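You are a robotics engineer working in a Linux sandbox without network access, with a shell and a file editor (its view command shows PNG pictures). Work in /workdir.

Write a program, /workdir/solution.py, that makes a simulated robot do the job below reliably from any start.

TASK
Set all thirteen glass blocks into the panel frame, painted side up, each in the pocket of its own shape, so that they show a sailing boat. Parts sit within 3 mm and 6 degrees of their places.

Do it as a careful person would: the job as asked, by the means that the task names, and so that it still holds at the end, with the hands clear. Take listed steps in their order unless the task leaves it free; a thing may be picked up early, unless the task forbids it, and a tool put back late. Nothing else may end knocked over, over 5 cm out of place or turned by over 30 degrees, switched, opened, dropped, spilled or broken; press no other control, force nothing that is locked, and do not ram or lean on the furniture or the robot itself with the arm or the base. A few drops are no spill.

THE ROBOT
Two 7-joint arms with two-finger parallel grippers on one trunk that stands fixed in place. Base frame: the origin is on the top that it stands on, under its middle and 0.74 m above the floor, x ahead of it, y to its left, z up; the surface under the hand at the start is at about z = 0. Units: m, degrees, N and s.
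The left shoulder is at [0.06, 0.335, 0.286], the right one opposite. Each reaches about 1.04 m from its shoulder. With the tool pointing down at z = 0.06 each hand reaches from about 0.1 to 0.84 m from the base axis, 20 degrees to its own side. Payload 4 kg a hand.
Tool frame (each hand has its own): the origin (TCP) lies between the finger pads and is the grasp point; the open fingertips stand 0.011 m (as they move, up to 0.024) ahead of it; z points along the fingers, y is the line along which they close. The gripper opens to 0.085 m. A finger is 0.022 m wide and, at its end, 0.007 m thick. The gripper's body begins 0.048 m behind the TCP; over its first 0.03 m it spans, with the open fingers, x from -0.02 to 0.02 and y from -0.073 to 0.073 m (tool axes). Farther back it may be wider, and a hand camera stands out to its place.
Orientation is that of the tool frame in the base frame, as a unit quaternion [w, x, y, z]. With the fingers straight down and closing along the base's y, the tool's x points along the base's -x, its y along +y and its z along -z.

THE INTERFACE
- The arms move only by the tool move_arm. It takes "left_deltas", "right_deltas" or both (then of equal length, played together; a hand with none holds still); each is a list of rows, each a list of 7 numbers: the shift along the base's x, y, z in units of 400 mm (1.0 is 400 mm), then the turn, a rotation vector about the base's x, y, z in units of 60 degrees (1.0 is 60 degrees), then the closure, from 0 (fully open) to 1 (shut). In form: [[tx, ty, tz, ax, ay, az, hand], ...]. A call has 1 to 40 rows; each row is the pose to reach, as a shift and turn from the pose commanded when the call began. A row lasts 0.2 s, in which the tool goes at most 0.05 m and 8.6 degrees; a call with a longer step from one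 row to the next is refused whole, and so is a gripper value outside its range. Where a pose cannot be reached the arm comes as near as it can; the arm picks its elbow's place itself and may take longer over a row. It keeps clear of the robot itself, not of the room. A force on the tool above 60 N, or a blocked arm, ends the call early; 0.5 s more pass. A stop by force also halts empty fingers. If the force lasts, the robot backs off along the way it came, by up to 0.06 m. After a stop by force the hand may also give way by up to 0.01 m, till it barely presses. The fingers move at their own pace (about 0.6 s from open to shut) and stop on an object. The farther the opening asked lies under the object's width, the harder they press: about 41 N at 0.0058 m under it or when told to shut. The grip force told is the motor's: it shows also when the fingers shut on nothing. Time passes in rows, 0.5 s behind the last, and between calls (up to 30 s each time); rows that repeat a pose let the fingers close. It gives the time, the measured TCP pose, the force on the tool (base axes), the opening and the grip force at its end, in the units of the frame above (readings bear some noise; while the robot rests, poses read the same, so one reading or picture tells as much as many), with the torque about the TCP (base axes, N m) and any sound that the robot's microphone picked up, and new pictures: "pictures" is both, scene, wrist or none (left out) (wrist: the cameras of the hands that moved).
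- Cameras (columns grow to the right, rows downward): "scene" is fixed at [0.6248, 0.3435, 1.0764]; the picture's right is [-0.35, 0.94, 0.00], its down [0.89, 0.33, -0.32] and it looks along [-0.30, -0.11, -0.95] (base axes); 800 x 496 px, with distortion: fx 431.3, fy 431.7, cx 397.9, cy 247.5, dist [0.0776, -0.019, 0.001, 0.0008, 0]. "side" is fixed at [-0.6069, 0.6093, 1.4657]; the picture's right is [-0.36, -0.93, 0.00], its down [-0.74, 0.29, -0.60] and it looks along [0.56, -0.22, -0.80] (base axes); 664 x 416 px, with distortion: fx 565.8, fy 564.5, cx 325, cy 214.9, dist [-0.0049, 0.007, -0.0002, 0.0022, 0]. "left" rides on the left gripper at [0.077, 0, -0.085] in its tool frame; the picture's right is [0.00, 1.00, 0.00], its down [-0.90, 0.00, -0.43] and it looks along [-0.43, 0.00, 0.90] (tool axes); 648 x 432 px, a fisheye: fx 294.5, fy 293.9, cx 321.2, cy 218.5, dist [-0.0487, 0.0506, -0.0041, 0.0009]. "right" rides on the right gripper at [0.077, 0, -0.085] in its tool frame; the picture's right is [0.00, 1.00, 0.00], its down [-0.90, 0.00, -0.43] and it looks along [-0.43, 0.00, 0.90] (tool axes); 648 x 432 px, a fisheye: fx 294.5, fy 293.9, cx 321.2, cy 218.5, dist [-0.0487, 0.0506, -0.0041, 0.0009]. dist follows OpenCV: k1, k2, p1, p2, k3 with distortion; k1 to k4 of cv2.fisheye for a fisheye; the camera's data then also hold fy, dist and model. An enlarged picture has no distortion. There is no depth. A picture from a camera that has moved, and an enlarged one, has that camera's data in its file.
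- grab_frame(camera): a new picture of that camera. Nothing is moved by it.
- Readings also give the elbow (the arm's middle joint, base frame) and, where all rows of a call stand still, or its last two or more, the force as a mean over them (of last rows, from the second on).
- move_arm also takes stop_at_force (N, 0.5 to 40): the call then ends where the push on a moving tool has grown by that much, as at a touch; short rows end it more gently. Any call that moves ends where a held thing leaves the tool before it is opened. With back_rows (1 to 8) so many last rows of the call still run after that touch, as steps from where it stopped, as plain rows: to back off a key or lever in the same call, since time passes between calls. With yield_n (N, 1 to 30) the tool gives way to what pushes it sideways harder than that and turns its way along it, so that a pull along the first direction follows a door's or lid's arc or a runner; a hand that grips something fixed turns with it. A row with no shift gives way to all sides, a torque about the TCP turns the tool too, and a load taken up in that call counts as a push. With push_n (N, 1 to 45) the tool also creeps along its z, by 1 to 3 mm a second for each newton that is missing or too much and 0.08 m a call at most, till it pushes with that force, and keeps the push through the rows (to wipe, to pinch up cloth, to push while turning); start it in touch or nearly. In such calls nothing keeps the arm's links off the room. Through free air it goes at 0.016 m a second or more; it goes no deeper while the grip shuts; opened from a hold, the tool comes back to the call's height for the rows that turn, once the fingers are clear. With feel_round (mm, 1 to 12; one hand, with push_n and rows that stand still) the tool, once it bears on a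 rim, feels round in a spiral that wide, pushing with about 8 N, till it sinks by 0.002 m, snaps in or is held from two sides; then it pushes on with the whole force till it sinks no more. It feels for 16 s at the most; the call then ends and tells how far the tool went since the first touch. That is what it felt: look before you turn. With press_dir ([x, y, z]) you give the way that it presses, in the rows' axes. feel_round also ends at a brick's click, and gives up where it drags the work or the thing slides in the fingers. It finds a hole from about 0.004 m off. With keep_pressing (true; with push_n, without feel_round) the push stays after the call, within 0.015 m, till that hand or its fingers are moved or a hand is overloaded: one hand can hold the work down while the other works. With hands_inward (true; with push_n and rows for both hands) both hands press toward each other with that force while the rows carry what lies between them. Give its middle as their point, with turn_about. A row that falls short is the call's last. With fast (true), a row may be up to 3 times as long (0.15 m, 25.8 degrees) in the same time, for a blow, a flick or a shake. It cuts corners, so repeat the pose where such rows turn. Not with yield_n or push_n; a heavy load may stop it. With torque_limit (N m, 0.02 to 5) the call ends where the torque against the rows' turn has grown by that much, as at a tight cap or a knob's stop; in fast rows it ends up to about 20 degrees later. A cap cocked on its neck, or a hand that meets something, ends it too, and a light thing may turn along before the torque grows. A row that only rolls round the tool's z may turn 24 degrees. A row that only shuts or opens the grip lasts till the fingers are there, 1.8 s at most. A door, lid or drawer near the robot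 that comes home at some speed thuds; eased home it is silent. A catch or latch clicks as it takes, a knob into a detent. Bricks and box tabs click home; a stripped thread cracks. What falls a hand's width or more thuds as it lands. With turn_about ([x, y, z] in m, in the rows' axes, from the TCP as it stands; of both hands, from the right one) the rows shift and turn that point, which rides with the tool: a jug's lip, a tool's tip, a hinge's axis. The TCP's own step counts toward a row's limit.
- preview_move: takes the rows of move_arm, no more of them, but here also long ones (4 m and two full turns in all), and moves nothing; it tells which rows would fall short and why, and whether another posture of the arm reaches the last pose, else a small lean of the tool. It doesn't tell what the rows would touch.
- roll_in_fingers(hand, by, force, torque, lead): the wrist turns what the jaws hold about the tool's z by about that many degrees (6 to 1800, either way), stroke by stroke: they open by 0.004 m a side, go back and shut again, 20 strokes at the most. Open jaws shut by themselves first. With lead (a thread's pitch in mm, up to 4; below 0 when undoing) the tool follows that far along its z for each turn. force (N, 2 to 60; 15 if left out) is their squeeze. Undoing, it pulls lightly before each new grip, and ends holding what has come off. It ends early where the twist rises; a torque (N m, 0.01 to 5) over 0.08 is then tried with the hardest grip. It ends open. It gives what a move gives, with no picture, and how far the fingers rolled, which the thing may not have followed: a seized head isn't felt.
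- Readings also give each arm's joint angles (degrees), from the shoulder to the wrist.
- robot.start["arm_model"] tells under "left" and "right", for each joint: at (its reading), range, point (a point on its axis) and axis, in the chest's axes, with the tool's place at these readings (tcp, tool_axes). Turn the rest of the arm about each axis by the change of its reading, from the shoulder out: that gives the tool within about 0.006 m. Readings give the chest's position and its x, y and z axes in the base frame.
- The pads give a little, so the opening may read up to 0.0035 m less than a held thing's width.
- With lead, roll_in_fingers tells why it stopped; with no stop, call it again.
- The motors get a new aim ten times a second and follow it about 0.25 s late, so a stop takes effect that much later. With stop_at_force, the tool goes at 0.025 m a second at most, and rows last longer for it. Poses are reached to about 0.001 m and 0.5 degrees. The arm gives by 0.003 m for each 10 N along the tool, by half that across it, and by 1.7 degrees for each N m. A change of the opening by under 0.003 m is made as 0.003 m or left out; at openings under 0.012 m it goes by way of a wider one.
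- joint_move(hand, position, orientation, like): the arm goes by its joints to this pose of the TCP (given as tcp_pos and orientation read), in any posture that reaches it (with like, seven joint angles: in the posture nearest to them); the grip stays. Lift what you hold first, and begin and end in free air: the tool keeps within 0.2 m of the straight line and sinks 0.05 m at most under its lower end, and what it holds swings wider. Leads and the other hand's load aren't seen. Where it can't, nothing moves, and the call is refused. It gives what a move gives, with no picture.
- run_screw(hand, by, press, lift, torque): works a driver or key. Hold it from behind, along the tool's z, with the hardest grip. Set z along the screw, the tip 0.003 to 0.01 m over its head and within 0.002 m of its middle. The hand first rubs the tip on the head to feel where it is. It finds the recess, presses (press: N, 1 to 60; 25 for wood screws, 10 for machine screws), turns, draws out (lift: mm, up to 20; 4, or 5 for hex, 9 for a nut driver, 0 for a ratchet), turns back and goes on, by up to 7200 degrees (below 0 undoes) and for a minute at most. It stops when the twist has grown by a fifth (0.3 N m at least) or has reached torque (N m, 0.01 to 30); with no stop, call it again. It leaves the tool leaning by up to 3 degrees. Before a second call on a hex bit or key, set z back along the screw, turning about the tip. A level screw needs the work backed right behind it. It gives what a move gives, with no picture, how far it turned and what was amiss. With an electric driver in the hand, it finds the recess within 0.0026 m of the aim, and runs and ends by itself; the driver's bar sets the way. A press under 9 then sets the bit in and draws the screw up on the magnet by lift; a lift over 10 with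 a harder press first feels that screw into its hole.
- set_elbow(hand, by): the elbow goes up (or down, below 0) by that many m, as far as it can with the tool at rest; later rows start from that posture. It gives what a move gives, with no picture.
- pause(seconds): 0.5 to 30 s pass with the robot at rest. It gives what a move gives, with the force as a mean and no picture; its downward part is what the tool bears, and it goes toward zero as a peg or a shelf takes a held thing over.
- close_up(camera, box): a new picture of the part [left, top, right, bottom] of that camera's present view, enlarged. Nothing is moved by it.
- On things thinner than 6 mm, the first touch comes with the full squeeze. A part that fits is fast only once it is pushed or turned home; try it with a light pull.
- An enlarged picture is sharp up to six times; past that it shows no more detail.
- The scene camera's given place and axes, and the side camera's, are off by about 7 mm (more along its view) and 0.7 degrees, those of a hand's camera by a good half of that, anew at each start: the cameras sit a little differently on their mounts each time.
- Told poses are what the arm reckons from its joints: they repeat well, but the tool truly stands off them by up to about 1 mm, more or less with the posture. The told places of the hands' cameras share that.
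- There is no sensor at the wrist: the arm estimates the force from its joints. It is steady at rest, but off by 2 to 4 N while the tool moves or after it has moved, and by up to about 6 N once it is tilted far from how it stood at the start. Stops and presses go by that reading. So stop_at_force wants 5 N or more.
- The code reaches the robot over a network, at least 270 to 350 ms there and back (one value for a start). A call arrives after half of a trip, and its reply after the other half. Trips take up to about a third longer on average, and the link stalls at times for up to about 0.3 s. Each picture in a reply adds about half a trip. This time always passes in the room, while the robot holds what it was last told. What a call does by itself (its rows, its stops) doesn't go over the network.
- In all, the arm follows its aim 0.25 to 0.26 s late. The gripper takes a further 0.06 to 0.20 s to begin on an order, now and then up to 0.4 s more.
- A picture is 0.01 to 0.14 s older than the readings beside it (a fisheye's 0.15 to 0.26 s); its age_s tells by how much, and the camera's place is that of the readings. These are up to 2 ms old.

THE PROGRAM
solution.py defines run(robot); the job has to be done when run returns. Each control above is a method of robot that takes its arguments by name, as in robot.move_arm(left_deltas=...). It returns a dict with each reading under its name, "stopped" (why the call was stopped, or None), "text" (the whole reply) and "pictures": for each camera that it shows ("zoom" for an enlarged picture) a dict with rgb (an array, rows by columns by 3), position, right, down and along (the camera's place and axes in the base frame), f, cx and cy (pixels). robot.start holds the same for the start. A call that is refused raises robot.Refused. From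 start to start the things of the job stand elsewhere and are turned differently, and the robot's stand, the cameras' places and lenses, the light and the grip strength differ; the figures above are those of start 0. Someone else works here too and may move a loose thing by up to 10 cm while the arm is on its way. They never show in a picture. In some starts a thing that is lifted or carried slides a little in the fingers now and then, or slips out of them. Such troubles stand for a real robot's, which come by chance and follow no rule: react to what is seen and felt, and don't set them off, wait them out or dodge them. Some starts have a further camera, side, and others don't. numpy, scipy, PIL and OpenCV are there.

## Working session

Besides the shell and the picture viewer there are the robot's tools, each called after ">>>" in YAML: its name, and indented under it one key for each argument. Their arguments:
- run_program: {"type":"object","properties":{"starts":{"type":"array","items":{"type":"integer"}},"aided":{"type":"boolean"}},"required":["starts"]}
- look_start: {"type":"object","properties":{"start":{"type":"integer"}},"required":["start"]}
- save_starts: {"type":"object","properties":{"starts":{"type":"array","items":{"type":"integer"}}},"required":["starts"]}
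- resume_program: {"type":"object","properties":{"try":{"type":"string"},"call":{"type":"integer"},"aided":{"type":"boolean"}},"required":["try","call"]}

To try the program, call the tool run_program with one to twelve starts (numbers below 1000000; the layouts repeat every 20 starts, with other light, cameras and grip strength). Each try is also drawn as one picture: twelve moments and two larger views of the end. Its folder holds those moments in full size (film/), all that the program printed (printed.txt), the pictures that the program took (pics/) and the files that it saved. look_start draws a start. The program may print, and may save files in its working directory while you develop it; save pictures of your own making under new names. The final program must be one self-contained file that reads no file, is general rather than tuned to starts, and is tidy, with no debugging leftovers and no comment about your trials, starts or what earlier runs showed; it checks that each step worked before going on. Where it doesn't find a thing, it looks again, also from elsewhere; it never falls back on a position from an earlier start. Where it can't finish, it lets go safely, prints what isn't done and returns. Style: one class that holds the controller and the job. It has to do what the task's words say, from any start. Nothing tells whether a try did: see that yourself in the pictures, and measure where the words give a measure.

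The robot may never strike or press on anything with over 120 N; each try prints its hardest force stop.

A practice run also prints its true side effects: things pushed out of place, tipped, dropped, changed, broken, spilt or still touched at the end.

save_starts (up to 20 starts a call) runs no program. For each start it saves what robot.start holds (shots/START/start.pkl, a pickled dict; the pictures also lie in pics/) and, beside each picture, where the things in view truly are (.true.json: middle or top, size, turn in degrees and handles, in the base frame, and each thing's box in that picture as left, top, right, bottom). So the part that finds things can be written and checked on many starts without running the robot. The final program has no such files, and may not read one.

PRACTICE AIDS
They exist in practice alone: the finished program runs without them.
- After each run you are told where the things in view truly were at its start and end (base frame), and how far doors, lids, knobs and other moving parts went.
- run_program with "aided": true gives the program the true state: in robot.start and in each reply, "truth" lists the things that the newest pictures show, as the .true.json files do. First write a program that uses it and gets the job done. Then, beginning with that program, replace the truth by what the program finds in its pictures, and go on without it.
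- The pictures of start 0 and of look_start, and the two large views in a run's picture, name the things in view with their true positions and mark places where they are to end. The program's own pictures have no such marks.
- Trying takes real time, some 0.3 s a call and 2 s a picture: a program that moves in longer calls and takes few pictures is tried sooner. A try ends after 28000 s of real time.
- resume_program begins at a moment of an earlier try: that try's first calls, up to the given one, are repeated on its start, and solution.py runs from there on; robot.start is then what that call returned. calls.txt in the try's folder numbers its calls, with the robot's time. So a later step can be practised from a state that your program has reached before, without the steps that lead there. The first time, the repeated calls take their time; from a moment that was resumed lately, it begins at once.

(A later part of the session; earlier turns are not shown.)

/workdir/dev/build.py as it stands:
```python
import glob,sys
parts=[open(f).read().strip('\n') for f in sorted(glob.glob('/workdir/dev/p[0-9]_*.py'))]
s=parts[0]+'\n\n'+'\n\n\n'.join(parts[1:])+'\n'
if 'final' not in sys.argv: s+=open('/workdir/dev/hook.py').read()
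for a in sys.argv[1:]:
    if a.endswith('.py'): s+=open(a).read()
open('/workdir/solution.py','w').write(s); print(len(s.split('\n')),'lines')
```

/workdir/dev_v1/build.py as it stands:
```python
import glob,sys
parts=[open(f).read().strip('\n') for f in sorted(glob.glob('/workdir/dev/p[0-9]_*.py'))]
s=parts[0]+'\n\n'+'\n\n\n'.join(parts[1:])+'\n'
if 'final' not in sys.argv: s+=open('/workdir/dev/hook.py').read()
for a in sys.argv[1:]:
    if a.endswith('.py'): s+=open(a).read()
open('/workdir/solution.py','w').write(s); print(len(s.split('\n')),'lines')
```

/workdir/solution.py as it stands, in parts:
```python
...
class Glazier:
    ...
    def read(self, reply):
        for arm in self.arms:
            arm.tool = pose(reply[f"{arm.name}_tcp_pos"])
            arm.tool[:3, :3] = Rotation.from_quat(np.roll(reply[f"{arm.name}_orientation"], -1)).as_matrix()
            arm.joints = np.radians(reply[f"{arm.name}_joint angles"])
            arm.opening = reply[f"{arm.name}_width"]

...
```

```bash
cd /workdir/dev; python3 build.py final; cd ..; wc -l solution.py; awk 'length>120' solution.py | wc -l; python3 -m pyflakes solution.py 2>&1 | head; grep -n "^class \|^import\|^from\|open(\|print(\|pickle\|truth\|time\.\|TODO" solution.py; python3 - <<'E'
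import ast,re,collections
src=open('/workdir/solution.py').read(); t=ast.parse(src)
names=collections.Counter(re.findall(r'[A-Za-z_]\w*',re.sub(r'""".*?"""|#[^\n]*','',src,flags=re.S)))
defs=[n.name for n in ast.walk(t) if isinstance(n,ast.FunctionDef)]+[x.id for n in t.body if isinstance(n,ast.Assign) for tg in n.targets for x in ast.walk(tg) if isinstance(x,ast.Name)]
print('unused',[d for d in defs if names[d]<2])
for f in ast.walk(t):
    if isinstance(f,ast.FunctionDef):
        st={n.id for n in ast.walk(f) if isinstance(n,ast.Name) and isinstance(n.ctx,ast.Store)}|{a.arg for a in f.args.args}
        ld={n.id for n in ast.walk(f) if isinstance(n,ast.Name) and isinstance(n.ctx,ast.Load)}
        u=st-ld-{'_','self'}
        if u: print(f.name,u)
E
sed -n 1,75p solution.py; grep -n "#" solution.py | awk -F: '$1>75' | grep -v -- "-----" | sed -E 's/^([0-9]+):.*# /\1 /' | cut -c1-130
```

```text
1810 lines
1809 solution.py
0
python3.13: No module named pyflakes
8:import itertools
9:from types import SimpleNamespace
11:import cv2
12:import numpy as np
13:from scipy.optimize import least_squares, linear_sum_assignment
14:from scipy.spatial.transform import Rotation
162:def footprint(place, corners):
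272:def is_open(view, pixels):
383:        keep = ((pixels > 4) & (pixels < view.lens.size - 5)).all(1) & is_open(view, pixels)[0]
1158:class Glazier:
1537:        return [footprint(self.frame, FRAME_CORNERS)] + [
1538:            footprint(place, SHAPES[name].corners) for name, place in self.known_places().items() if name != without]
1757:            print(f"The {name} block slipped out of the fingers.")
1794:            print("Not done: the frame could not be found and measured, so no block is set.")
1804:        print(f"Not done: these blocks are not in their pockets: {', '.join(missing)}." if missing
unused ['run', '__init__']
"""Sets thirteen glass blocks into the pockets of a panel frame.

The cameras are calibrated on the frame itself. Each block is then found, gripped by its two
parallel sides, measured in the hand over its pocket and lowered into it. A block that no arm
can carry straight to its pocket is first moved to a free place on the table.
Poses are 4 x 4 matrices in the base frame; lengths are metres and angles radians.
"""
import itertools
from types import SimpleNamespace

import cv2
import numpy as np
from scipy.optimize import least_squares, linear_sum_assignment
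from scipy.spatial.transform import Rotation

# ----------------------------------------------------------------------------- the parts

FRAME_HALF = np.array([0.113, 0.107])
FRAME_TOP = 0.015
POCKET_FLOOR = 0.007
CHAMFER_WIDTH, CHAMFER_DEPTH = 0.0015, 0.002
BLOCK_HEIGHT, PAINT_THICKNESS = 0.022, 0.0003
SEATED_TOP = POCKET_FLOOR + BLOCK_HEIGHT
# Distances from the middle line of a bar of the frame.
POCKET_INSET, BLOCK_INSET, PAINT_INSET = 0.006, 0.0065, 0.0085
# The bars' middle lines in mm: each row's lower and upper y, the lower and upper x of its
# cross bars, and the blocks between them.
PATTERN = (
    (-99, -57, ((-47, -29), (41, 27)), ("navy", "teal", "blue")),
    (-57, -11, ((-43, -63), (33, 59)), ("aqua", "red", "green")),
    (-11, 47, ((-65, -43), (3, 3), (63, 43)), ("left sky", "white", "orange", "right sky")),
    (47, 99, ((-43, -25), (9, 9)), ("pale blue", "cream", "yellow")),
)
PATTERN_HALF_WIDTH = 105
# Each paint's brightness, warmth and greenness (see `tones`), less those of the wooden table.
PAINTS = {
    "navy": (-0.62, -1.18, -0.23), "teal": (-0.34, -1.19, 0.35), "blue": (-0.41, -1.31, -0.07),
    "aqua": (-0.08, -0.89, 0.18), "red": (-0.61, 0.64, -0.48), "green": (-0.25, -0.61, 0.39),
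    "left sky": (0.10, -0.77, 0.01), "white": (0.32, -0.35, -0.05), "orange": (-0.27, 0.73, -0.11),
    "right sky": (-0.01, -0.93, 0.01), "pale blue": (0.14, -0.68, -0.01), "cream": (0.21, -0.18, 0.0),
    "yellow": (-0.17, 0.82, 0.35),
}


# ----------------------------------------------------------------------------- geometry

def pose(position=(0, 0, 0), turn=(0, 0, 0)):
    """The pose with that position and rotation vector."""
    result = np.eye(4)
    result[:3, :3] = cv2.Rodrigues(np.asarray(turn, float))[0]
    result[:3, 3] = position
    return result


def flat_pose(x, y, z, yaw):
    return pose((x, y, z), (0, 0, yaw))


def inverse(a):
    result = np.eye(4)
    result[:3, :3] = a[:3, :3].T
    result[:3, 3] = -a[:3, 3] @ a[:3, :3]
    return result


def apply(a, points):
    return np.asarray(points) @ a[:3, :3].T + a[:3, 3]


def shifted(a, shift):
    result = a.copy()
    result[:3, 3] += shift
    return result


194 The frame's own frame lies in the middle of its top.
353 Whatever lies beyond the first clear change of colour does not count.
425 Seen at a grazing angle, a pocket's wall is as bright as its floor.
441 Seen flatly, a far edge blends into the glass rim behind it, and a near one shows its thickness.
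568 Above the table a block may well lie aslant, so its edges have to fit better.
586 A block does not slide upward: such a fit has taken the glass rim for the edge of the paint.
590 Glare or a finger's shadow can wipe out one edge.
597 The edges of a block and of its paint: the corners that each joins, and the faces that meet in it.
602 How much an edge counts when none, one or both of its faces are turned to the camera.
618 Among many edges, lying near one means little.
711 Balls (x, y, z, radius) that enclose the trunk, in the base frame.
717 Balls that enclose the shut hand in the tool frame, and the share of the opening that each moves along y.
725 Balls along the arm: the joint whose point starts the link, the fraction of the way, the radius.
767 a straight elbow cannot be steered
891 how far above a grip the hand waits and looks
892 of a carried block's top
893 a block this far above its seat is clear of the pocket
894 openings over a block's width
895 the opening asked for while a block is held
896 a block is let go at most this far above its pocket's floor
898 Heights that the arm's balls keep above. At a block, the hand's true corners are checked as well.
900 degrees; beyond these the camera sees a held block too flatly
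901 of the hand, where it grips or lets go
902 The tilts in which a block may be set down on the way: flat, so that it falls flat, standing, upside down.
904 on the scale of the other costs
907 Joints 2 to 6 of postures that keep an arm close to its own foot.
916 the elbow may lean over the table's near edge
1151 Rows without filled neighbours leave more room for the fingers, so every other row comes first.
1155 of the patch of table in which a block is looked for
1174 those whose cameras can be trusted
1175 the outline of the table
1176 the pose of the frame
1177 the poses of the loose blocks, as far as they are known
1178 the blocks that were seen in their pockets
1179 names and poses of blocks that turned out not to be there
1180 the kinds of grip that came to nothing
1283 This arm may be what keeps the other one from getting out of the way.
1645 merely shifting a tumbled block is less and less worth while
```

>>> run_program:
  starts: [214,215,216,217,218,219,220,221,222,223,224,225]

```text
start 214: the program ran to its end; ended at 518 s after 239 calls; force stops 0; side effects: none; picture: runs/023_start214/film.png
truly, at the start (base frame, m): panel frame middle [0.432, 0.446, 0.008], turned 55.0 degrees; blue glass block middle [0.573, 0.118, 0.011], turned 116.0 degrees; teal glass block middle [0.731, 0.374, 0.011], turned 99.0 degrees; blue glass block middle [0.377, 0.068, 0.011], turned 133.0 degrees; teal glass block middle [0.583, 0.285, 0.011], turned -83.0 degrees; red glass block middle [0.512, 0.22, 0.011], turned 93.0 degrees; green glass block middle [0.424, 0.136, 0.011], turned -41.0 degrees; blue glass block middle [0.602, 0.527, 0.011], turned -26.0 degrees; white glass block middle [0.513, 0.076, 0.011], turned 109.0 degrees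; orange glass block middle [0.676, 0.663, 0.011], turned -93.0 degrees; blue glass block middle [0.328, 0.184, 0.011], turned 59.0 degrees; blue glass block middle [0.212, 0.396, 0.011], turned -173.0 degrees; cream glass block middle [0.762, 0.278, 0.011], turned -81.0 degrees; yellow glass block middle [0.816, 0.534, 0.011], turned -154.0 degrees
truly, at the end (base frame, m): panel frame middle [0.432, 0.446, 0.008], turned 55.0 degrees; blue glass block middle [0.458, 0.345, 0.018], turned 55.0 degrees; teal glass block middle [0.495, 0.399, 0.018], turned 55.0 degrees; blue glass block middle [0.535, 0.456, 0.018], turned 56.0 degrees; teal glass block middle [0.417, 0.365, 0.018], turned 55.0 degrees; red glass block middle [0.458, 0.424, 0.018], turned 55.0 degrees; green glass block middle [0.501, 0.486, 0.018], turned 55.0 degrees; blue glass block middle [0.375, 0.394, 0.018], turned 55.0 degrees; white glass block middle [0.4, 0.432, 0.018], turned 55.0 degrees; orange glass block middle [0.435, 0.483, 0.018], turned 56.0 degrees; blue glass block middle [0.461, 0.518, 0.018], turned 56.0 degrees; blue glass block middle [0.335, 0.433, 0.018], turned 55.0 degrees; cream glass block middle [0.364, 0.475, 0.018], turned 55.0 degrees; yellow glass block middle [0.405, 0.535, 0.018], turned -125.0 degrees
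All thirteen blocks sit in their pockets.

start 215: the program ran to its end; ended at 467 s after 223 calls; force stops 0; side effects: none; picture: runs/023_start215/film.png
truly, at the start (base frame, m): panel frame middle [0.413, 0.328, 0.008], turned -48.0 degrees; blue glass block middle [0.57, 0.173, 0.011], turned 28.0 degrees; teal glass block middle [0.543, 0.535, 0.011], turned 170.0 degrees; blue glass block middle [0.251, 0.194, 0.011], turned -42.0 degrees; teal glass block middle [0.598, 0.363, 0.011], turned -1.0 degrees; red glass block middle [0.784, 0.197, 0.011], turned -42.0 degrees; green glass block middle [0.425, 0.036, 0.011], turned 81.0 degrees; blue glass block middle [0.655, 0.591, 0.011], turned -145.0 degrees; white glass block middle [0.347, 0.092, 0.011], turned -75.0 degrees; orange glass block middle [0.841, 0.413, 0.011], turned -132.0 degrees; blue glass block middle [0.629, 0.284, 0.011], turned -110.0 degrees; blue glass block middle [0.476, 0.138, 0.011], turned -152.0 degrees; cream glass block middle [0.708, 0.257, 0.011], turned 64.0 degrees; yellow glass block middle [0.692, 0.492, 0.011], turned 56.0 degrees
truly, at the end (base frame, m): panel frame middle [0.413, 0.328, 0.008], turned -48.0 degrees; blue glass block middle [0.31, 0.326, 0.018], turned -48.0 degrees; teal glass block middle [0.353, 0.277, 0.018], turned -48.0 degrees; blue glass block middle [0.401, 0.225, 0.018], turned -47.0 degrees; teal glass block middle [0.337, 0.362, 0.018], turned -47.0 degrees; red glass block middle [0.386, 0.307, 0.018], turned -48.0 degrees; green glass block middle [0.436, 0.252, 0.018], turned -48.0 degrees; blue glass block middle [0.375, 0.396, 0.018], turned -48.0 degrees; white glass block middle [0.406, 0.362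, 0.018], turned -48.0 degrees; orange glass block middle [0.448, 0.317, 0.018], turned -48.0 degrees; blue glass block middle [0.477, 0.284, 0.018], turned -47.0 degrees; blue glass block middle [0.423, 0.426, 0.018], turned -48.0 degrees; cream glass block middle [0.457, 0.388, 0.018], turned -48.0 degrees; yellow glass block middle [0.505, 0.335, 0.018], turned 132.0 degrees
All thirteen blocks sit in their pockets.

start 216: the program ran to its end; ended at 486 s after 232 calls; force stops 0; side effects: none; picture: runs/023_start216/film.png
truly, at the start (base frame, m): panel frame middle [0.33, -0.061, 0.008], turned -87.0 degrees; blue glass block middle [0.534, -0.128, 0.011], turned 137.0 degrees; teal glass block middle [0.101, 0.158, 0.011], turned -86.0 degrees; blue glass block middle [0.107, -0.216, 0.011], turned -161.0 degrees; teal glass block middle [0.483, 0.12, 0.011], turned -79.0 degrees; red glass block middle [0.289, 0.239, 0.011], turned 126.0 degrees; green glass block middle [0.159, -0.141, 0.011], turned -68.0 degrees; blue glass block middle [0.221, 0.12, 0.011], turned -56.0 degrees; white glass block middle [0.233, -0.248, 0.011], turned 73.0 degrees; orange glass block middle [0.117, -0.007, 0.011], turned -21.0 degrees; blue glass block middle [0.601, -0.285, 0.011], turned -39.0 degrees; blue glass block middle [0.339, -0.234, 0.011], turned 160.0 degrees; cream glass block middle [0.412, 0.299, 0.011], turned -42.0 degrees; yellow glass block middle [0.569, 0.042, 0.011], turned -173.0 degrees
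truly, at the end (base frame, m): panel frame middle [0.33, -0.061, 0.008], turned -87.0 degrees; blue glass block middle [0.249, 0.004, 0.018], turned -87.0 degrees; teal glass block middle [0.252, -0.062, 0.018], turned -87.0 degrees; blue glass block middle [0.255, -0.132, 0.018], turned -87.0 degrees; teal glass block middle [0.293, 0.013, 0.018], turned -87.0 degrees; red glass block middle [0.296, -0.06, 0.018], turned -87.0 degrees; green glass block middle [0.299, -0.135, 0.018], turned -88.0 degrees; blue glass block middle [0.344, 0.015, 0.018], turned -88.0 degrees; white glass block middle [0.347, -0.031, 0.018], turned -87.0 degrees; orange glass block middle [0.349, -0.092, 0.018], turned -88.0 degrees; blue glass block middle [0.351, -0.136, 0.018], turned -87.0 degrees; blue glass block middle [0.4, 0.009, 0.018], turned -87.0 degrees; cream glass block middle [0.402, -0.043, 0.018], turned -87.0 degrees; yellow glass block middle [0.406, -0.115, 0.018], turned -88.0 degrees
All thirteen blocks sit in their pockets.

start 217: the program ran to its end; ended at 517 s after 241 calls; force stops 0; side effects: none; picture: runs/023_start217/film.png
truly, at the start (base frame, m): panel frame middle [0.31, -0.03, 0.008], turned -90.0 degrees; blue glass block middle [0.466, 0.029, 0.011], turned 156.0 degrees; teal glass block middle [0.071, 0.172, 0.011], turned -33.0 degrees; blue glass block middle [0.416, -0.29, 0.011], turned -111.0 degrees; teal glass block middle [0.607, 0.121, 0.011], turned -171.0 degrees; red glass block middle [0.361, 0.248, 0.011], turned -156.0 degrees; green glass block middle [0.105, -0.074, 0.011], turned -133.0 degrees; blue glass block middle [0.15, 0.07, 0.011], turned 147.0 degrees; white glass block middle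 [0.534, -0.177, 0.011], turned -25.0 degrees; orange glass block middle [0.246, 0.216, 0.011], turned -28.0 degrees; blue glass block middle [0.247, -0.22, 0.011], turned 5.0 degrees; blue glass block middle [0.504, -0.303, 0.011], turned -126.0 degrees; cream glass block middle [0.51, 0.223, 0.011], turned -30.0 degrees; yellow glass block middle [0.339, 0.168, 0.011], turned -177.0 degrees
truly, at the end (base frame, m): panel frame middle [0.31, -0.03, 0.008], turned -90.0 degrees; blue glass block middle [0.232, 0.039, 0.018], turned -89.0 degrees; teal glass block middle [0.231, -0.028, 0.018], turned -90.0 degrees; blue glass block middle [0.232, -0.097, 0.018], turned -90.0 degrees; teal glass block middle [0.277, 0.046, 0.018], turned -90.0 degrees; red glass block middle [0.276, -0.026, 0.018], turned -90.0 degrees; green glass block middle [0.276, -0.101, 0.018], turned -90.0 degrees; blue glass block middle [0.328, 0.045, 0.018], turned -90.0 degrees; white glass block middle [0.329, 0.0, 0.018], turned -90.0 degrees; orange glass block middle [0.329, -0.062, 0.018], turned -90.0 degrees; blue glass block middle [0.328, -0.105, 0.018], turned -90.0 degrees; blue glass block middle [0.383, 0.037, 0.018], turned -90.0 degrees; cream glass block middle [0.383, -0.014, 0.018], turned -90.0 degrees; yellow glass block middle [0.383, -0.087, 0.018], turned -90.0 degrees
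All thirteen blocks sit in their pockets.

start 218: the program ran to its end; ended at 561 s after 262 calls; force stops 0; side effects: none; picture: runs/023_start218/film.png
truly, at the start (base frame, m): panel frame middle [0.31, 0.14, 0.008], turned 99.0 degrees; blue glass block middle [0.512, 0.095, 0.011], turned -64.0 degrees; teal glass block middle [0.217, 0.333, 0.011], turned -45.0 degrees; blue glass block middle [0.264, -0.141, 0.011], turned 50.0 degrees; teal glass block middle [0.477, 0.479, 0.011], turned -144.0 degrees; red glass block middle [0.525, 0.345, 0.011], turned 45.0 degrees; green glass block middle [0.195, -0.129, 0.011], turned -76.0 degrees; blue glass block middle [0.099, 0.487, 0.011], turned 41.0 degrees; white glass block middle [0.337, -0.112, 0.011], turned 86.0 degrees; orange glass block middle [0.43, 0.39, 0.011], turned 16.0 degrees; blue glass block middle [0.123, 0.022, 0.011], turned 116.0 degrees; blue glass block middle [0.442, -0.097, 0.011], turned 65.0 degrees; cream glass block middle [0.55, 0.207, 0.011], turned -171.0 degrees; yellow glass block middle [0.329, 0.506, 0.011], turned 16.0 degrees
truly, at the end (base frame, m): panel frame middle [0.31, 0.14, 0.008], turned 99.0 degrees; blue glass block middle [0.398, 0.083, 0.018], turned 99.0 degrees; teal glass block middle [0.387, 0.15, 0.018], turned 99.0 degrees; blue glass block middle [0.377, 0.218, 0.018], turned 99.0 degrees; teal glass block middle [0.356, 0.07, 0.018], turned 99.0 degrees; red glass block middle [0.344, 0.142, 0.018], turned 98.0 degrees; green glass block middle [0.333, 0.216, 0.018], turned 99.0 degrees; blue glass block middle [0.305, 0.062, 0.018], turned 99.0 degrees; white glass block middle [0.297, 0.108, 0.018], turned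 99.0 degrees; orange glass block middle [0.287, 0.168, 0.018], turned 99.0 degrees; blue glass block middle [0.281, 0.211, 0.018], turned 99.0 degrees; blue glass block middle [0.249, 0.063, 0.018], turned 99.0 degrees; cream glass block middle [0.241, 0.112, 0.018], turned 99.0 degrees; yellow glass block middle [0.228, 0.185, 0.018], turned -81.0 degrees
All thirteen blocks sit in their pockets.

start 219: the program ran to its end; ended at 503 s after 240 calls; force stops 0; side effects: none; picture: runs/023_start219/film.png
truly, at the start (base frame, m): panel frame middle [0.433, 0.205, 0.008], turned -134.0 degrees; blue glass block middle [0.486, -0.005, 0.011], turned -30.0 degrees; teal glass block middle [0.32, 0.337, 0.011], turned -176.0 degrees; blue glass block middle [0.128, 0.148, 0.011], turned -59.0 degrees; teal glass block middle [0.72, 0.306, 0.011], turned -150.0 degrees; red glass block middle [0.81, 0.258, 0.011], turned 69.0 degrees; green glass block middle [0.387, -0.147, 0.011], turned -135.0 degrees; blue glass block middle [0.652, 0.496, 0.011], turned -47.0 degrees; white glass block middle [0.269, -0.064, 0.011], turned 144.0 degrees; orange glass block middle [0.356, 0.54, 0.011], turned -115.0 degrees; blue glass block middle [0.408, 0.417, 0.011], turned 170.0 degrees; blue glass block middle [0.334, 0.002, 0.011], turned 42.0 degrees; cream glass block middle [0.617, 0.175, 0.011], turned -23.0 degrees; yellow glass block middle [0.577, 0.404, 0.011], turned 116.0 degrees
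truly, at the end (base frame, m): panel frame middle [0.433, 0.205, 0.008], turned -134.0 degrees; blue glass block middle [0.425, 0.309, 0.018], turned -134.0 degrees; teal glass block middle [0.379, 0.262, 0.018], turned -134.0 degrees; blue glass block middle [0.331, 0.211, 0.018], turned -134.0 degrees; teal glass block middle [0.461, 0.283, 0.018], turned -133.0 degrees; red glass block middle [0.411, 0.231, 0.018], turned -134.0 degrees; green glass block middle [0.359, 0.178, 0.018], turned -134.0 degrees; blue glass block middle [0.499, 0.246, 0.018], turned -134.0 degrees; white glass block middle [0.466, 0.213, 0.018], turned -135.0 degrees; orange glass block middle [0.424, 0.169, 0.018], turned -134.0 degrees; blue glass block middle [0.394, 0.138, 0.018], turned -134.0 degrees; blue glass block middle [0.532, 0.202, 0.018], turned -134.0 degrees; cream glass block middle [0.497, 0.165, 0.018], turned -134.0 degrees; yellow glass block middle [0.446, 0.113, 0.018], turned 45.0 degrees
All thirteen blocks sit in their pockets.

start 220: the program ran to its end; ended at 449 s after 224 calls; force stops 0; side effects: none; picture: runs/023_start220/film.png
truly, at the start (base frame, m): panel frame middle [0.417, 0.171, 0.008], turned -134.0 degrees; blue glass block middle [0.477, -0.067, 0.011], turned 86.0 degrees; teal glass block middle [0.352, 0.38, 0.011], turned 7.0 degrees; blue glass block middle [0.268, 0.073, 0.011], turned 65.0 degrees; teal glass block middle [0.546, 0.482, 0.011], turned -129.0 degrees; red glass block middle [0.67, 0.065, 0.011], turned -114.0 degrees; green glass block middle [0.146, 0.202, 0.011], turned 149.0 degrees; blue glass block middle [0.553, 0.035, 0.011], turned -4.0 degrees; white glass block middle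 [0.35, -0.163, 0.011], turned -129.0 degrees; orange glass block middle [0.508, 0.59, 0.011], turned -12.0 degrees; blue glass block middle [0.373, -0.021, 0.011], turned 70.0 degrees; blue glass block middle [0.161, -0.008, 0.011], turned 154.0 degrees; cream glass block middle [0.743, 0.275, 0.011], turned -58.0 degrees; yellow glass block middle [0.562, 0.35, 0.011], turned 105.0 degrees
truly, at the end (base frame, m): panel frame middle [0.417, 0.171, 0.008], turned -134.0 degrees; blue glass block middle [0.409, 0.275, 0.018], turned -134.0 degrees; teal glass block middle [0.363, 0.227, 0.018], turned -135.0 degrees; blue glass block middle [0.314, 0.177, 0.018], turned -134.0 degrees; teal glass block middle [0.446, 0.249, 0.018], turned -134.0 degrees; red glass block middle [0.395, 0.197, 0.018], turned -134.0 degrees; green glass block middle [0.343, 0.145, 0.018], turned -134.0 degrees; blue glass block middle [0.482, 0.213, 0.018], turned -134.0 degrees; white glass block middle [0.45, 0.18, 0.018], turned -134.0 degrees; orange glass block middle [0.408, 0.136, 0.018], turned -134.0 degrees; blue glass block middle [0.378, 0.104, 0.018], turned -134.0 degrees; blue glass block middle [0.516, 0.168, 0.018], turned -134.0 degrees; cream glass block middle [0.481, 0.132, 0.018], turned -134.0 degrees; yellow glass block middle [0.43, 0.079, 0.018], turned 46.0 degrees
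All thirteen blocks sit in their pockets.

start 221: the program ran to its end; ended at 516 s after 241 calls; force stops 0; side effects: none; picture: runs/023_start221/film.png
truly, at the start (base frame, m): panel frame middle [0.31, 0.07, 0.008], turned -90.0 degrees; blue glass block middle [0.496, -0.017, 0.011], turned -73.0 degrees; teal glass block middle [0.374, 0.426, 0.011], turned 84.0 degrees; blue glass block middle [0.195, -0.121, 0.011], turned 8.0 degrees; teal glass block middle [0.178, 0.471, 0.011], turned 171.0 degrees; red glass block middle [0.511, 0.202, 0.011], turned 172.0 degrees; green glass block middle [0.298, -0.16, 0.011], turned -40.0 degrees; blue glass block middle [0.447, 0.324, 0.011], turned -155.0 degrees; white glass block middle [0.504, -0.093, 0.011], turned 1.0 degrees; orange glass block middle [0.083, 0.105, 0.011], turned -10.0 degrees; blue glass block middle [0.069, -0.115, 0.011], turned -125.0 degrees; blue glass block middle [0.333, -0.281, 0.011], turned -89.0 degrees; cream glass block middle [0.345, 0.283, 0.011], turned -59.0 degrees; yellow glass block middle [0.513, 0.104, 0.011], turned 33.0 degrees
truly, at the end (base frame, m): panel frame middle [0.31, 0.07, 0.008], turned -90.0 degrees; blue glass block middle [0.231, 0.139, 0.018], turned -90.0 degrees; teal glass block middle [0.232, 0.072, 0.018], turned -90.0 degrees; blue glass block middle [0.232, 0.002, 0.018], turned -90.0 degrees; teal glass block middle [0.276, 0.145, 0.018], turned -90.0 degrees; red glass block middle [0.276, 0.072, 0.018], turned -90.0 degrees; green glass block middle [0.276, -0.001, 0.018], turned -90.0 degrees; blue glass block middle [0.328, 0.145, 0.018], turned -90.0 degrees; white glass block middle [0.329,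 0.1, 0.018], turned -90.0 degrees; orange glass block middle [0.328, 0.039, 0.018], turned -90.0 degrees; blue glass block middle [0.328, -0.005, 0.018], turned -90.0 degrees; blue glass block middle [0.383, 0.136, 0.018], turned -90.0 degrees; cream glass block middle [0.382, 0.087, 0.018], turned -90.0 degrees; yellow glass block middle [0.383, 0.013, 0.018], turned 90.0 degrees
All thirteen blocks sit in their pockets.

start 222: the program ran to its end; ended at 518 s after 251 calls; force stops 0; side effects: none; picture: runs/023_start222/film.png
truly, at the start (base frame, m): panel frame middle [0.32, -0.015, 0.008], turned -89.0 degrees; blue glass block middle [0.463, -0.191, 0.011], turned -67.0 degrees; teal glass block middle [0.025, 0.243, 0.011], turned -8.0 degrees; blue glass block middle [0.357, -0.251, 0.011], turned 2.0 degrees; teal glass block middle [0.393, 0.25, 0.011], turned 82.0 degrees; red glass block middle [0.572, 0.069, 0.011], turned 83.0 degrees; green glass block middle [0.536, -0.33, 0.011], turned -78.0 degrees; blue glass block middle [0.275, 0.305, 0.011], turned -18.0 degrees; white glass block middle [0.181, -0.266, 0.011], turned -112.0 degrees; orange glass block middle [0.216, 0.187, 0.011], turned -52.0 degrees; blue glass block middle [0.16, -0.144, 0.011], turned -117.0 degrees; blue glass block middle [0.485, -0.071, 0.011], turned -159.0 degrees; cream glass block middle [0.117, 0.085, 0.011], turned 93.0 degrees; yellow glass block middle [0.497, 0.261, 0.011], turned 142.0 degrees
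truly, at the end (base frame, m): panel frame middle [0.32, -0.015, 0.008], turned -89.0 degrees; blue glass block middle [0.241, 0.053, 0.018], turned -89.0 degrees; teal glass block middle [0.243, -0.014, 0.018], turned -89.0 degrees; blue glass block middle [0.244, -0.084, 0.018], turned -89.0 degrees; teal glass block middle [0.285, 0.06, 0.018], turned -89.0 degrees; red glass block middle [0.286, -0.013, 0.018], turned -89.0 degrees; green glass block middle [0.288, -0.086, 0.018], turned -88.0 degrees; blue glass block middle [0.337, 0.061, 0.018], turned -89.0 degrees; white glass block middle [0.337, 0.015, 0.018], turned -89.0 degrees; orange glass block middle [0.339, -0.046, 0.018], turned -89.0 degrees; blue glass block middle [0.34, -0.089, 0.018], turned -89.0 degrees; blue glass block middle [0.392, 0.054, 0.018], turned -89.0 degrees; cream glass block middle [0.393, 0.003, 0.018], turned -89.0 degrees; yellow glass block middle [0.395, -0.07, 0.018], turned 91.0 degrees
All thirteen blocks sit in their pockets.

start 223: the program ran to its end; ended at 536 s after 243 calls; force stops 0; side effects: none; picture: runs/023_start223/film.png
truly, at the start (base frame, m): panel frame middle [0.31, 0.07, 0.008], turned -90.0 degrees; blue glass block middle [0.375, -0.199, 0.011], turned -78.0 degrees; teal glass block middle [0.105, -0.004, 0.011], turned 79.0 degrees; blue glass block middle [0.483, -0.225, 0.011], turned 51.0 degrees; teal glass block middle [0.54, 0.027, 0.011], turned -54.0 degrees; red glass block middle [0.548, 0.192, 0.011], turned -25.0 degrees; green glass block middle [0.16, -0.11, 0.011], turned -131.0 degrees; blue glass block middle [0.123, 0.091, 0.011], turned 20.0 degrees; white glass block middle [0.498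, -0.082, 0.011], turned -138.0 degrees; orange glass block middle [0.42, 0.249, 0.011], turned 128.0 degrees; blue glass block middle [0.469, 0.043, 0.011], turned -3.0 degrees; blue glass block middle [0.241, -0.233, 0.011], turned 95.0 degrees; cream glass block middle [0.572, 0.309, 0.011], turned -164.0 degrees; yellow glass block middle [0.2, 0.308, 0.011], turned 105.0 degrees
truly, at the end (base frame, m): panel frame middle [0.31, 0.07, 0.008], turned -90.0 degrees; blue glass block middle [0.232, 0.139, 0.018], turned -90.0 degrees; teal glass block middle [0.232, 0.073, 0.018], turned -90.0 degrees; blue glass block middle [0.232, 0.003, 0.018], turned -90.0 degrees; teal glass block middle [0.276, 0.146, 0.018], turned -90.0 degrees; red glass block middle [0.276, 0.072, 0.018], turned -90.0 degrees; green glass block middle [0.276, -0.001, 0.018], turned -90.0 degrees; blue glass block middle [0.328, 0.146, 0.018], turned -90.0 degrees; white glass block middle [0.328, 0.1, 0.018], turned -90.0 degrees; orange glass block middle [0.328, 0.039, 0.018], turned -89.0 degrees; blue glass block middle [0.328, -0.005, 0.018], turned -90.0 degrees; blue glass block middle [0.383, 0.137, 0.018], turned -90.0 degrees; cream glass block middle [0.383, 0.086, 0.018], turned -91.0 degrees; yellow glass block middle [0.383, 0.013, 0.018], turned 90.0 degrees
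All thirteen blocks sit in their pockets.

start 224: the program ran to its end; ended at 491 s after 235 calls; force stops 0; side effects: none; picture: runs/023_start224/film.png
truly, at the start (base frame, m): panel frame middle [0.493, 0.014, 0.008], turned -97.0 degrees; blue glass block middle [0.494, -0.173, 0.011], turned -170.0 degrees; teal glass block middle [0.336, 0.28, 0.011], turned -60.0 degrees; blue glass block middle [0.316, -0.054, 0.011], turned -7.0 degrees; teal glass block middle [0.054, 0.141, 0.011], turned -117.0 degrees; red glass block middle [0.438, 0.251, 0.011], turned -107.0 degrees; green glass block middle [0.141, -0.034, 0.011], turned 98.0 degrees; blue glass block middle [0.299, 0.1, 0.011], turned 111.0 degrees; white glass block middle [0.141, -0.184, 0.011], turned 153.0 degrees; orange glass block middle [0.437, 0.361, 0.011], turned -37.0 degrees; blue glass block middle [0.184, 0.071, 0.011], turned 50.0 degrees; blue glass block middle [0.315, -0.174, 0.011], turned -32.0 degrees; cream glass block middle [0.523, 0.215, 0.011], turned 129.0 degrees; yellow glass block middle [0.209, 0.339, 0.011], turned -8.0 degrees
truly, at the end (base frame, m): panel frame middle [0.493, 0.014, 0.008], turned -97.0 degrees; blue glass block middle [0.425, 0.093, 0.018], turned -98.0 degrees; teal glass block middle [0.415, 0.027, 0.018], turned -98.0 degrees; blue glass block middle [0.407, -0.042, 0.018], turned -97.0 degrees; teal glass block middle [0.469, 0.094, 0.018], turned -97.0 degrees; red glass block middle [0.459, 0.022, 0.018], turned -97.0 degrees; green glass block middle [0.449, -0.052, 0.018], turned -97.0 degrees; blue glass block middle [0.52, 0.087, 0.018], turned -97.0 degrees; white glass block middle [0.515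, 0.041, 0.018], turned -97.0 degrees; orange glass block middle [0.506, -0.02, 0.018], turned -97.0 degrees; blue glass block middle [0.501, -0.063, 0.018], turned -97.0 degrees; blue glass block middle [0.574, 0.071, 0.018], turned -98.0 degrees; cream glass block middle [0.568, 0.02, 0.018], turned -97.0 degrees; yellow glass block middle [0.558, -0.052, 0.018], turned -98.0 degrees
The white block slipped out of the fingers.
All thirteen blocks sit in their pockets.

start 225: the program ran to its end; ended at 644 s after 278 calls; force stops 0; side effects: none; picture: runs/023_start225/film.png
truly, at the start (base frame, m): panel frame middle [0.206, -0.027, 0.008], turned -67.0 degrees; blue glass block middle [0.419, -0.215, 0.011], turned -48.0 degrees; teal glass block middle [0.323, 0.169, 0.011], turned -92.0 degrees; blue glass block middle [0.492, -0.279, 0.011], turned 89.0 degrees; teal glass block middle [0.468, 0.154, 0.011], turned -170.0 degrees; red glass block middle [0.476, -0.091, 0.011], turned 66.0 degrees; green glass block middle [0.167, -0.236, 0.011], turned -152.0 degrees; blue glass block middle [0.263, 0.319, 0.011], turned 89.0 degrees; white glass block middle [0.33, -0.35, 0.011], turned 125.0 degrees; orange glass block middle [0.068, 0.179, 0.011], turned -116.0 degrees; blue glass block middle [0.433, 0.064, 0.011], turned 156.0 degrees; blue glass block middle [0.585, -0.209, 0.011], turned 100.0 degrees; cream glass block middle [0.409, 0.231, 0.011], turned 42.0 degrees; yellow glass block middle [0.538, 0.297, 0.011], turned 81.0 degrees
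truly, at the end (base frame, m): panel frame middle [0.206, -0.027, 0.008], turned -67.0 degrees; blue glass block middle [0.108, 0.006, 0.018], turned -67.0 degrees; teal glass block middle [0.133, -0.055, 0.018], turned -67.0 degrees; blue glass block middle [0.16, -0.12, 0.018], turned -67.0 degrees; teal glass block middle [0.145, 0.03, 0.018], turned -67.0 degrees; red glass block middle [0.174, -0.039, 0.018], turned -67.0 degrees; green glass block middle [0.203, -0.107, 0.018], turned -67.0 degrees; blue glass block middle [0.194, 0.049, 0.018], turned -67.0 degrees; white glass block middle [0.211, 0.006, 0.018], turned -67.0 degrees; orange glass block middle [0.234, -0.05, 0.018], turned -67.0 degrees; blue glass block middle [0.252, -0.09, 0.018], turned -67.0 degrees; blue glass block middle [0.247, 0.062, 0.018], turned -68.0 degrees; cream glass block middle [0.267, 0.016, 0.018], turned -67.0 degrees; yellow glass block middle [0.295, -0.052, 0.018], turned 113.0 degrees
All thirteen blocks sit in their pockets.
```

View /workdir/runs/023_start224/film.png

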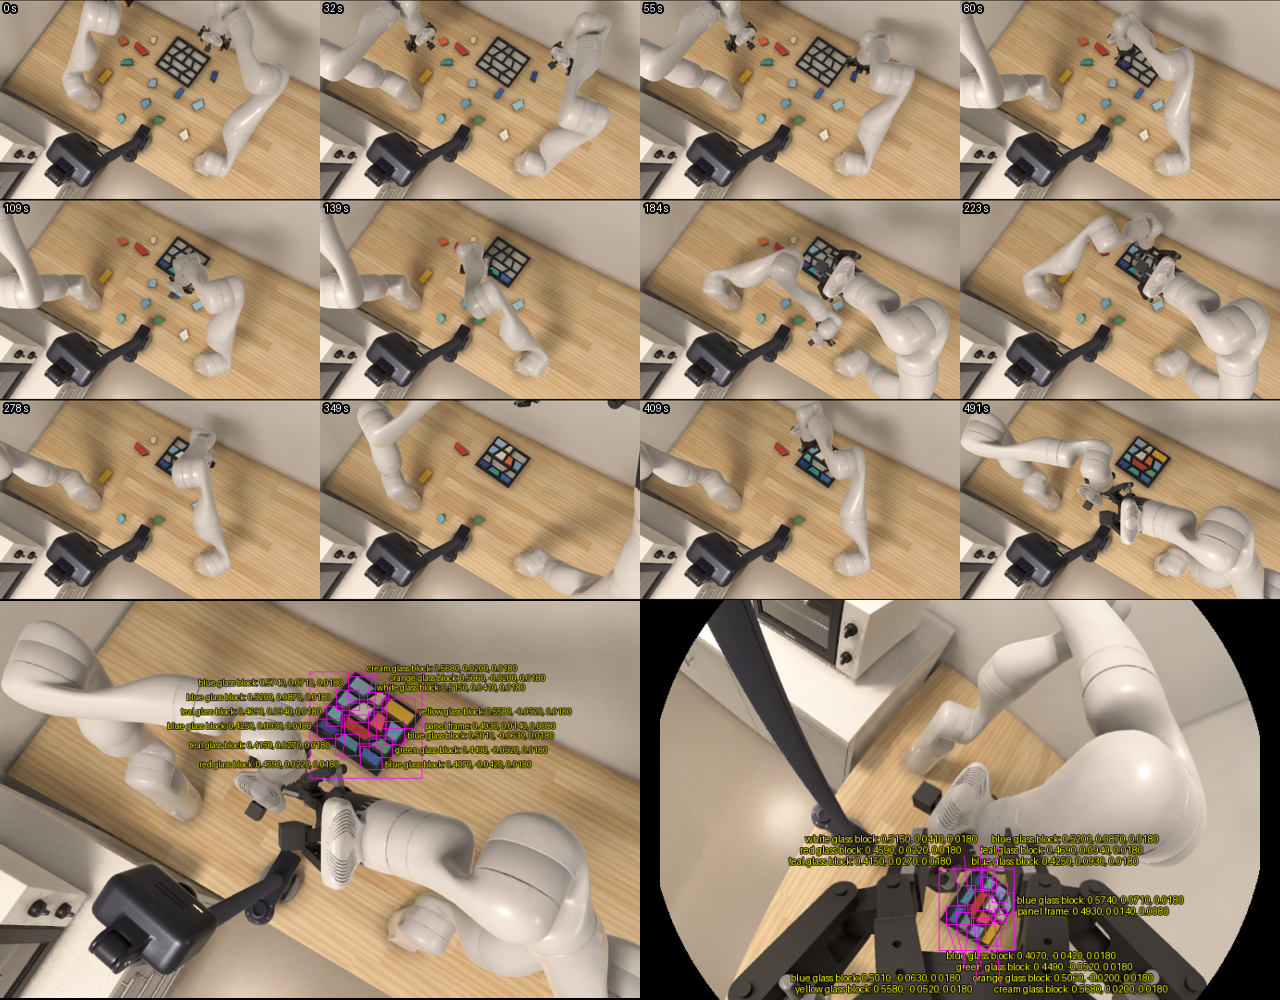

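```bash
cd /workdir/runs; ls 023_start224 023_start224/film | head -30; for r in 023_*; do echo $r $(grep -c -i "stopped" $r/calls.txt) $(grep -i -o -E "thud[a-z ]*|crack[a-z ]*|knock[a-z ]*" $r/calls.txt | sort | uniq -c | tr '\n' ' '); done; head -c 600 023_start224/calls.txt
```

```text
023_start224:
calls.txt
film
film.png
pics
printed.txt
solution.py

023_start224/film:
00_0s.png
01_32s.png
02_55s.png
03_80s.png
04_109s.png
05_139s.png
06_184s.png
07_223s.png
08_278s.png
09_349s.png
10_409s.png
11_491s.png
023_start214 0
023_start215 0
023_start216 0
023_start217 0
023_start218 0
023_start219 0
023_start220 0
023_start221 0
023_start222 0
023_start223 0
023_start224 0
023_start225 0
1 2.8 s joint_move
2 4.7 s joint_move
3 7.2 s joint_move
4 9.7 s joint_move
5 9.9 s close_up
6 18.8 s joint_move
7 19.1 s close_up
8 25.8 s joint_move
9 26.1 s close_up
10 28.2 s joint_move
11 30.2 s joint_move
12 32.2 s joint_move
13 35.2 s joint_move
14 35.5 s close_up
15 41.5 s joint_move
16 41.8 s close_up
17 47.5 s joint_move
18 47.8 s close_up
19 55.0 s joint_move
20 55.3 s close_up
21 55.8 s preview_move
22 57.4 s move_arm
23 59.8 s move_arm
24 61.6 s move_arm
25 67.0 s move_arm
26 67.3 s close_up
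27 70.1 s move_arm
28 71.7 s move_arm
29 73.3 s move_arm
30 75.3 s move_arm
31 75.6 s clos
```

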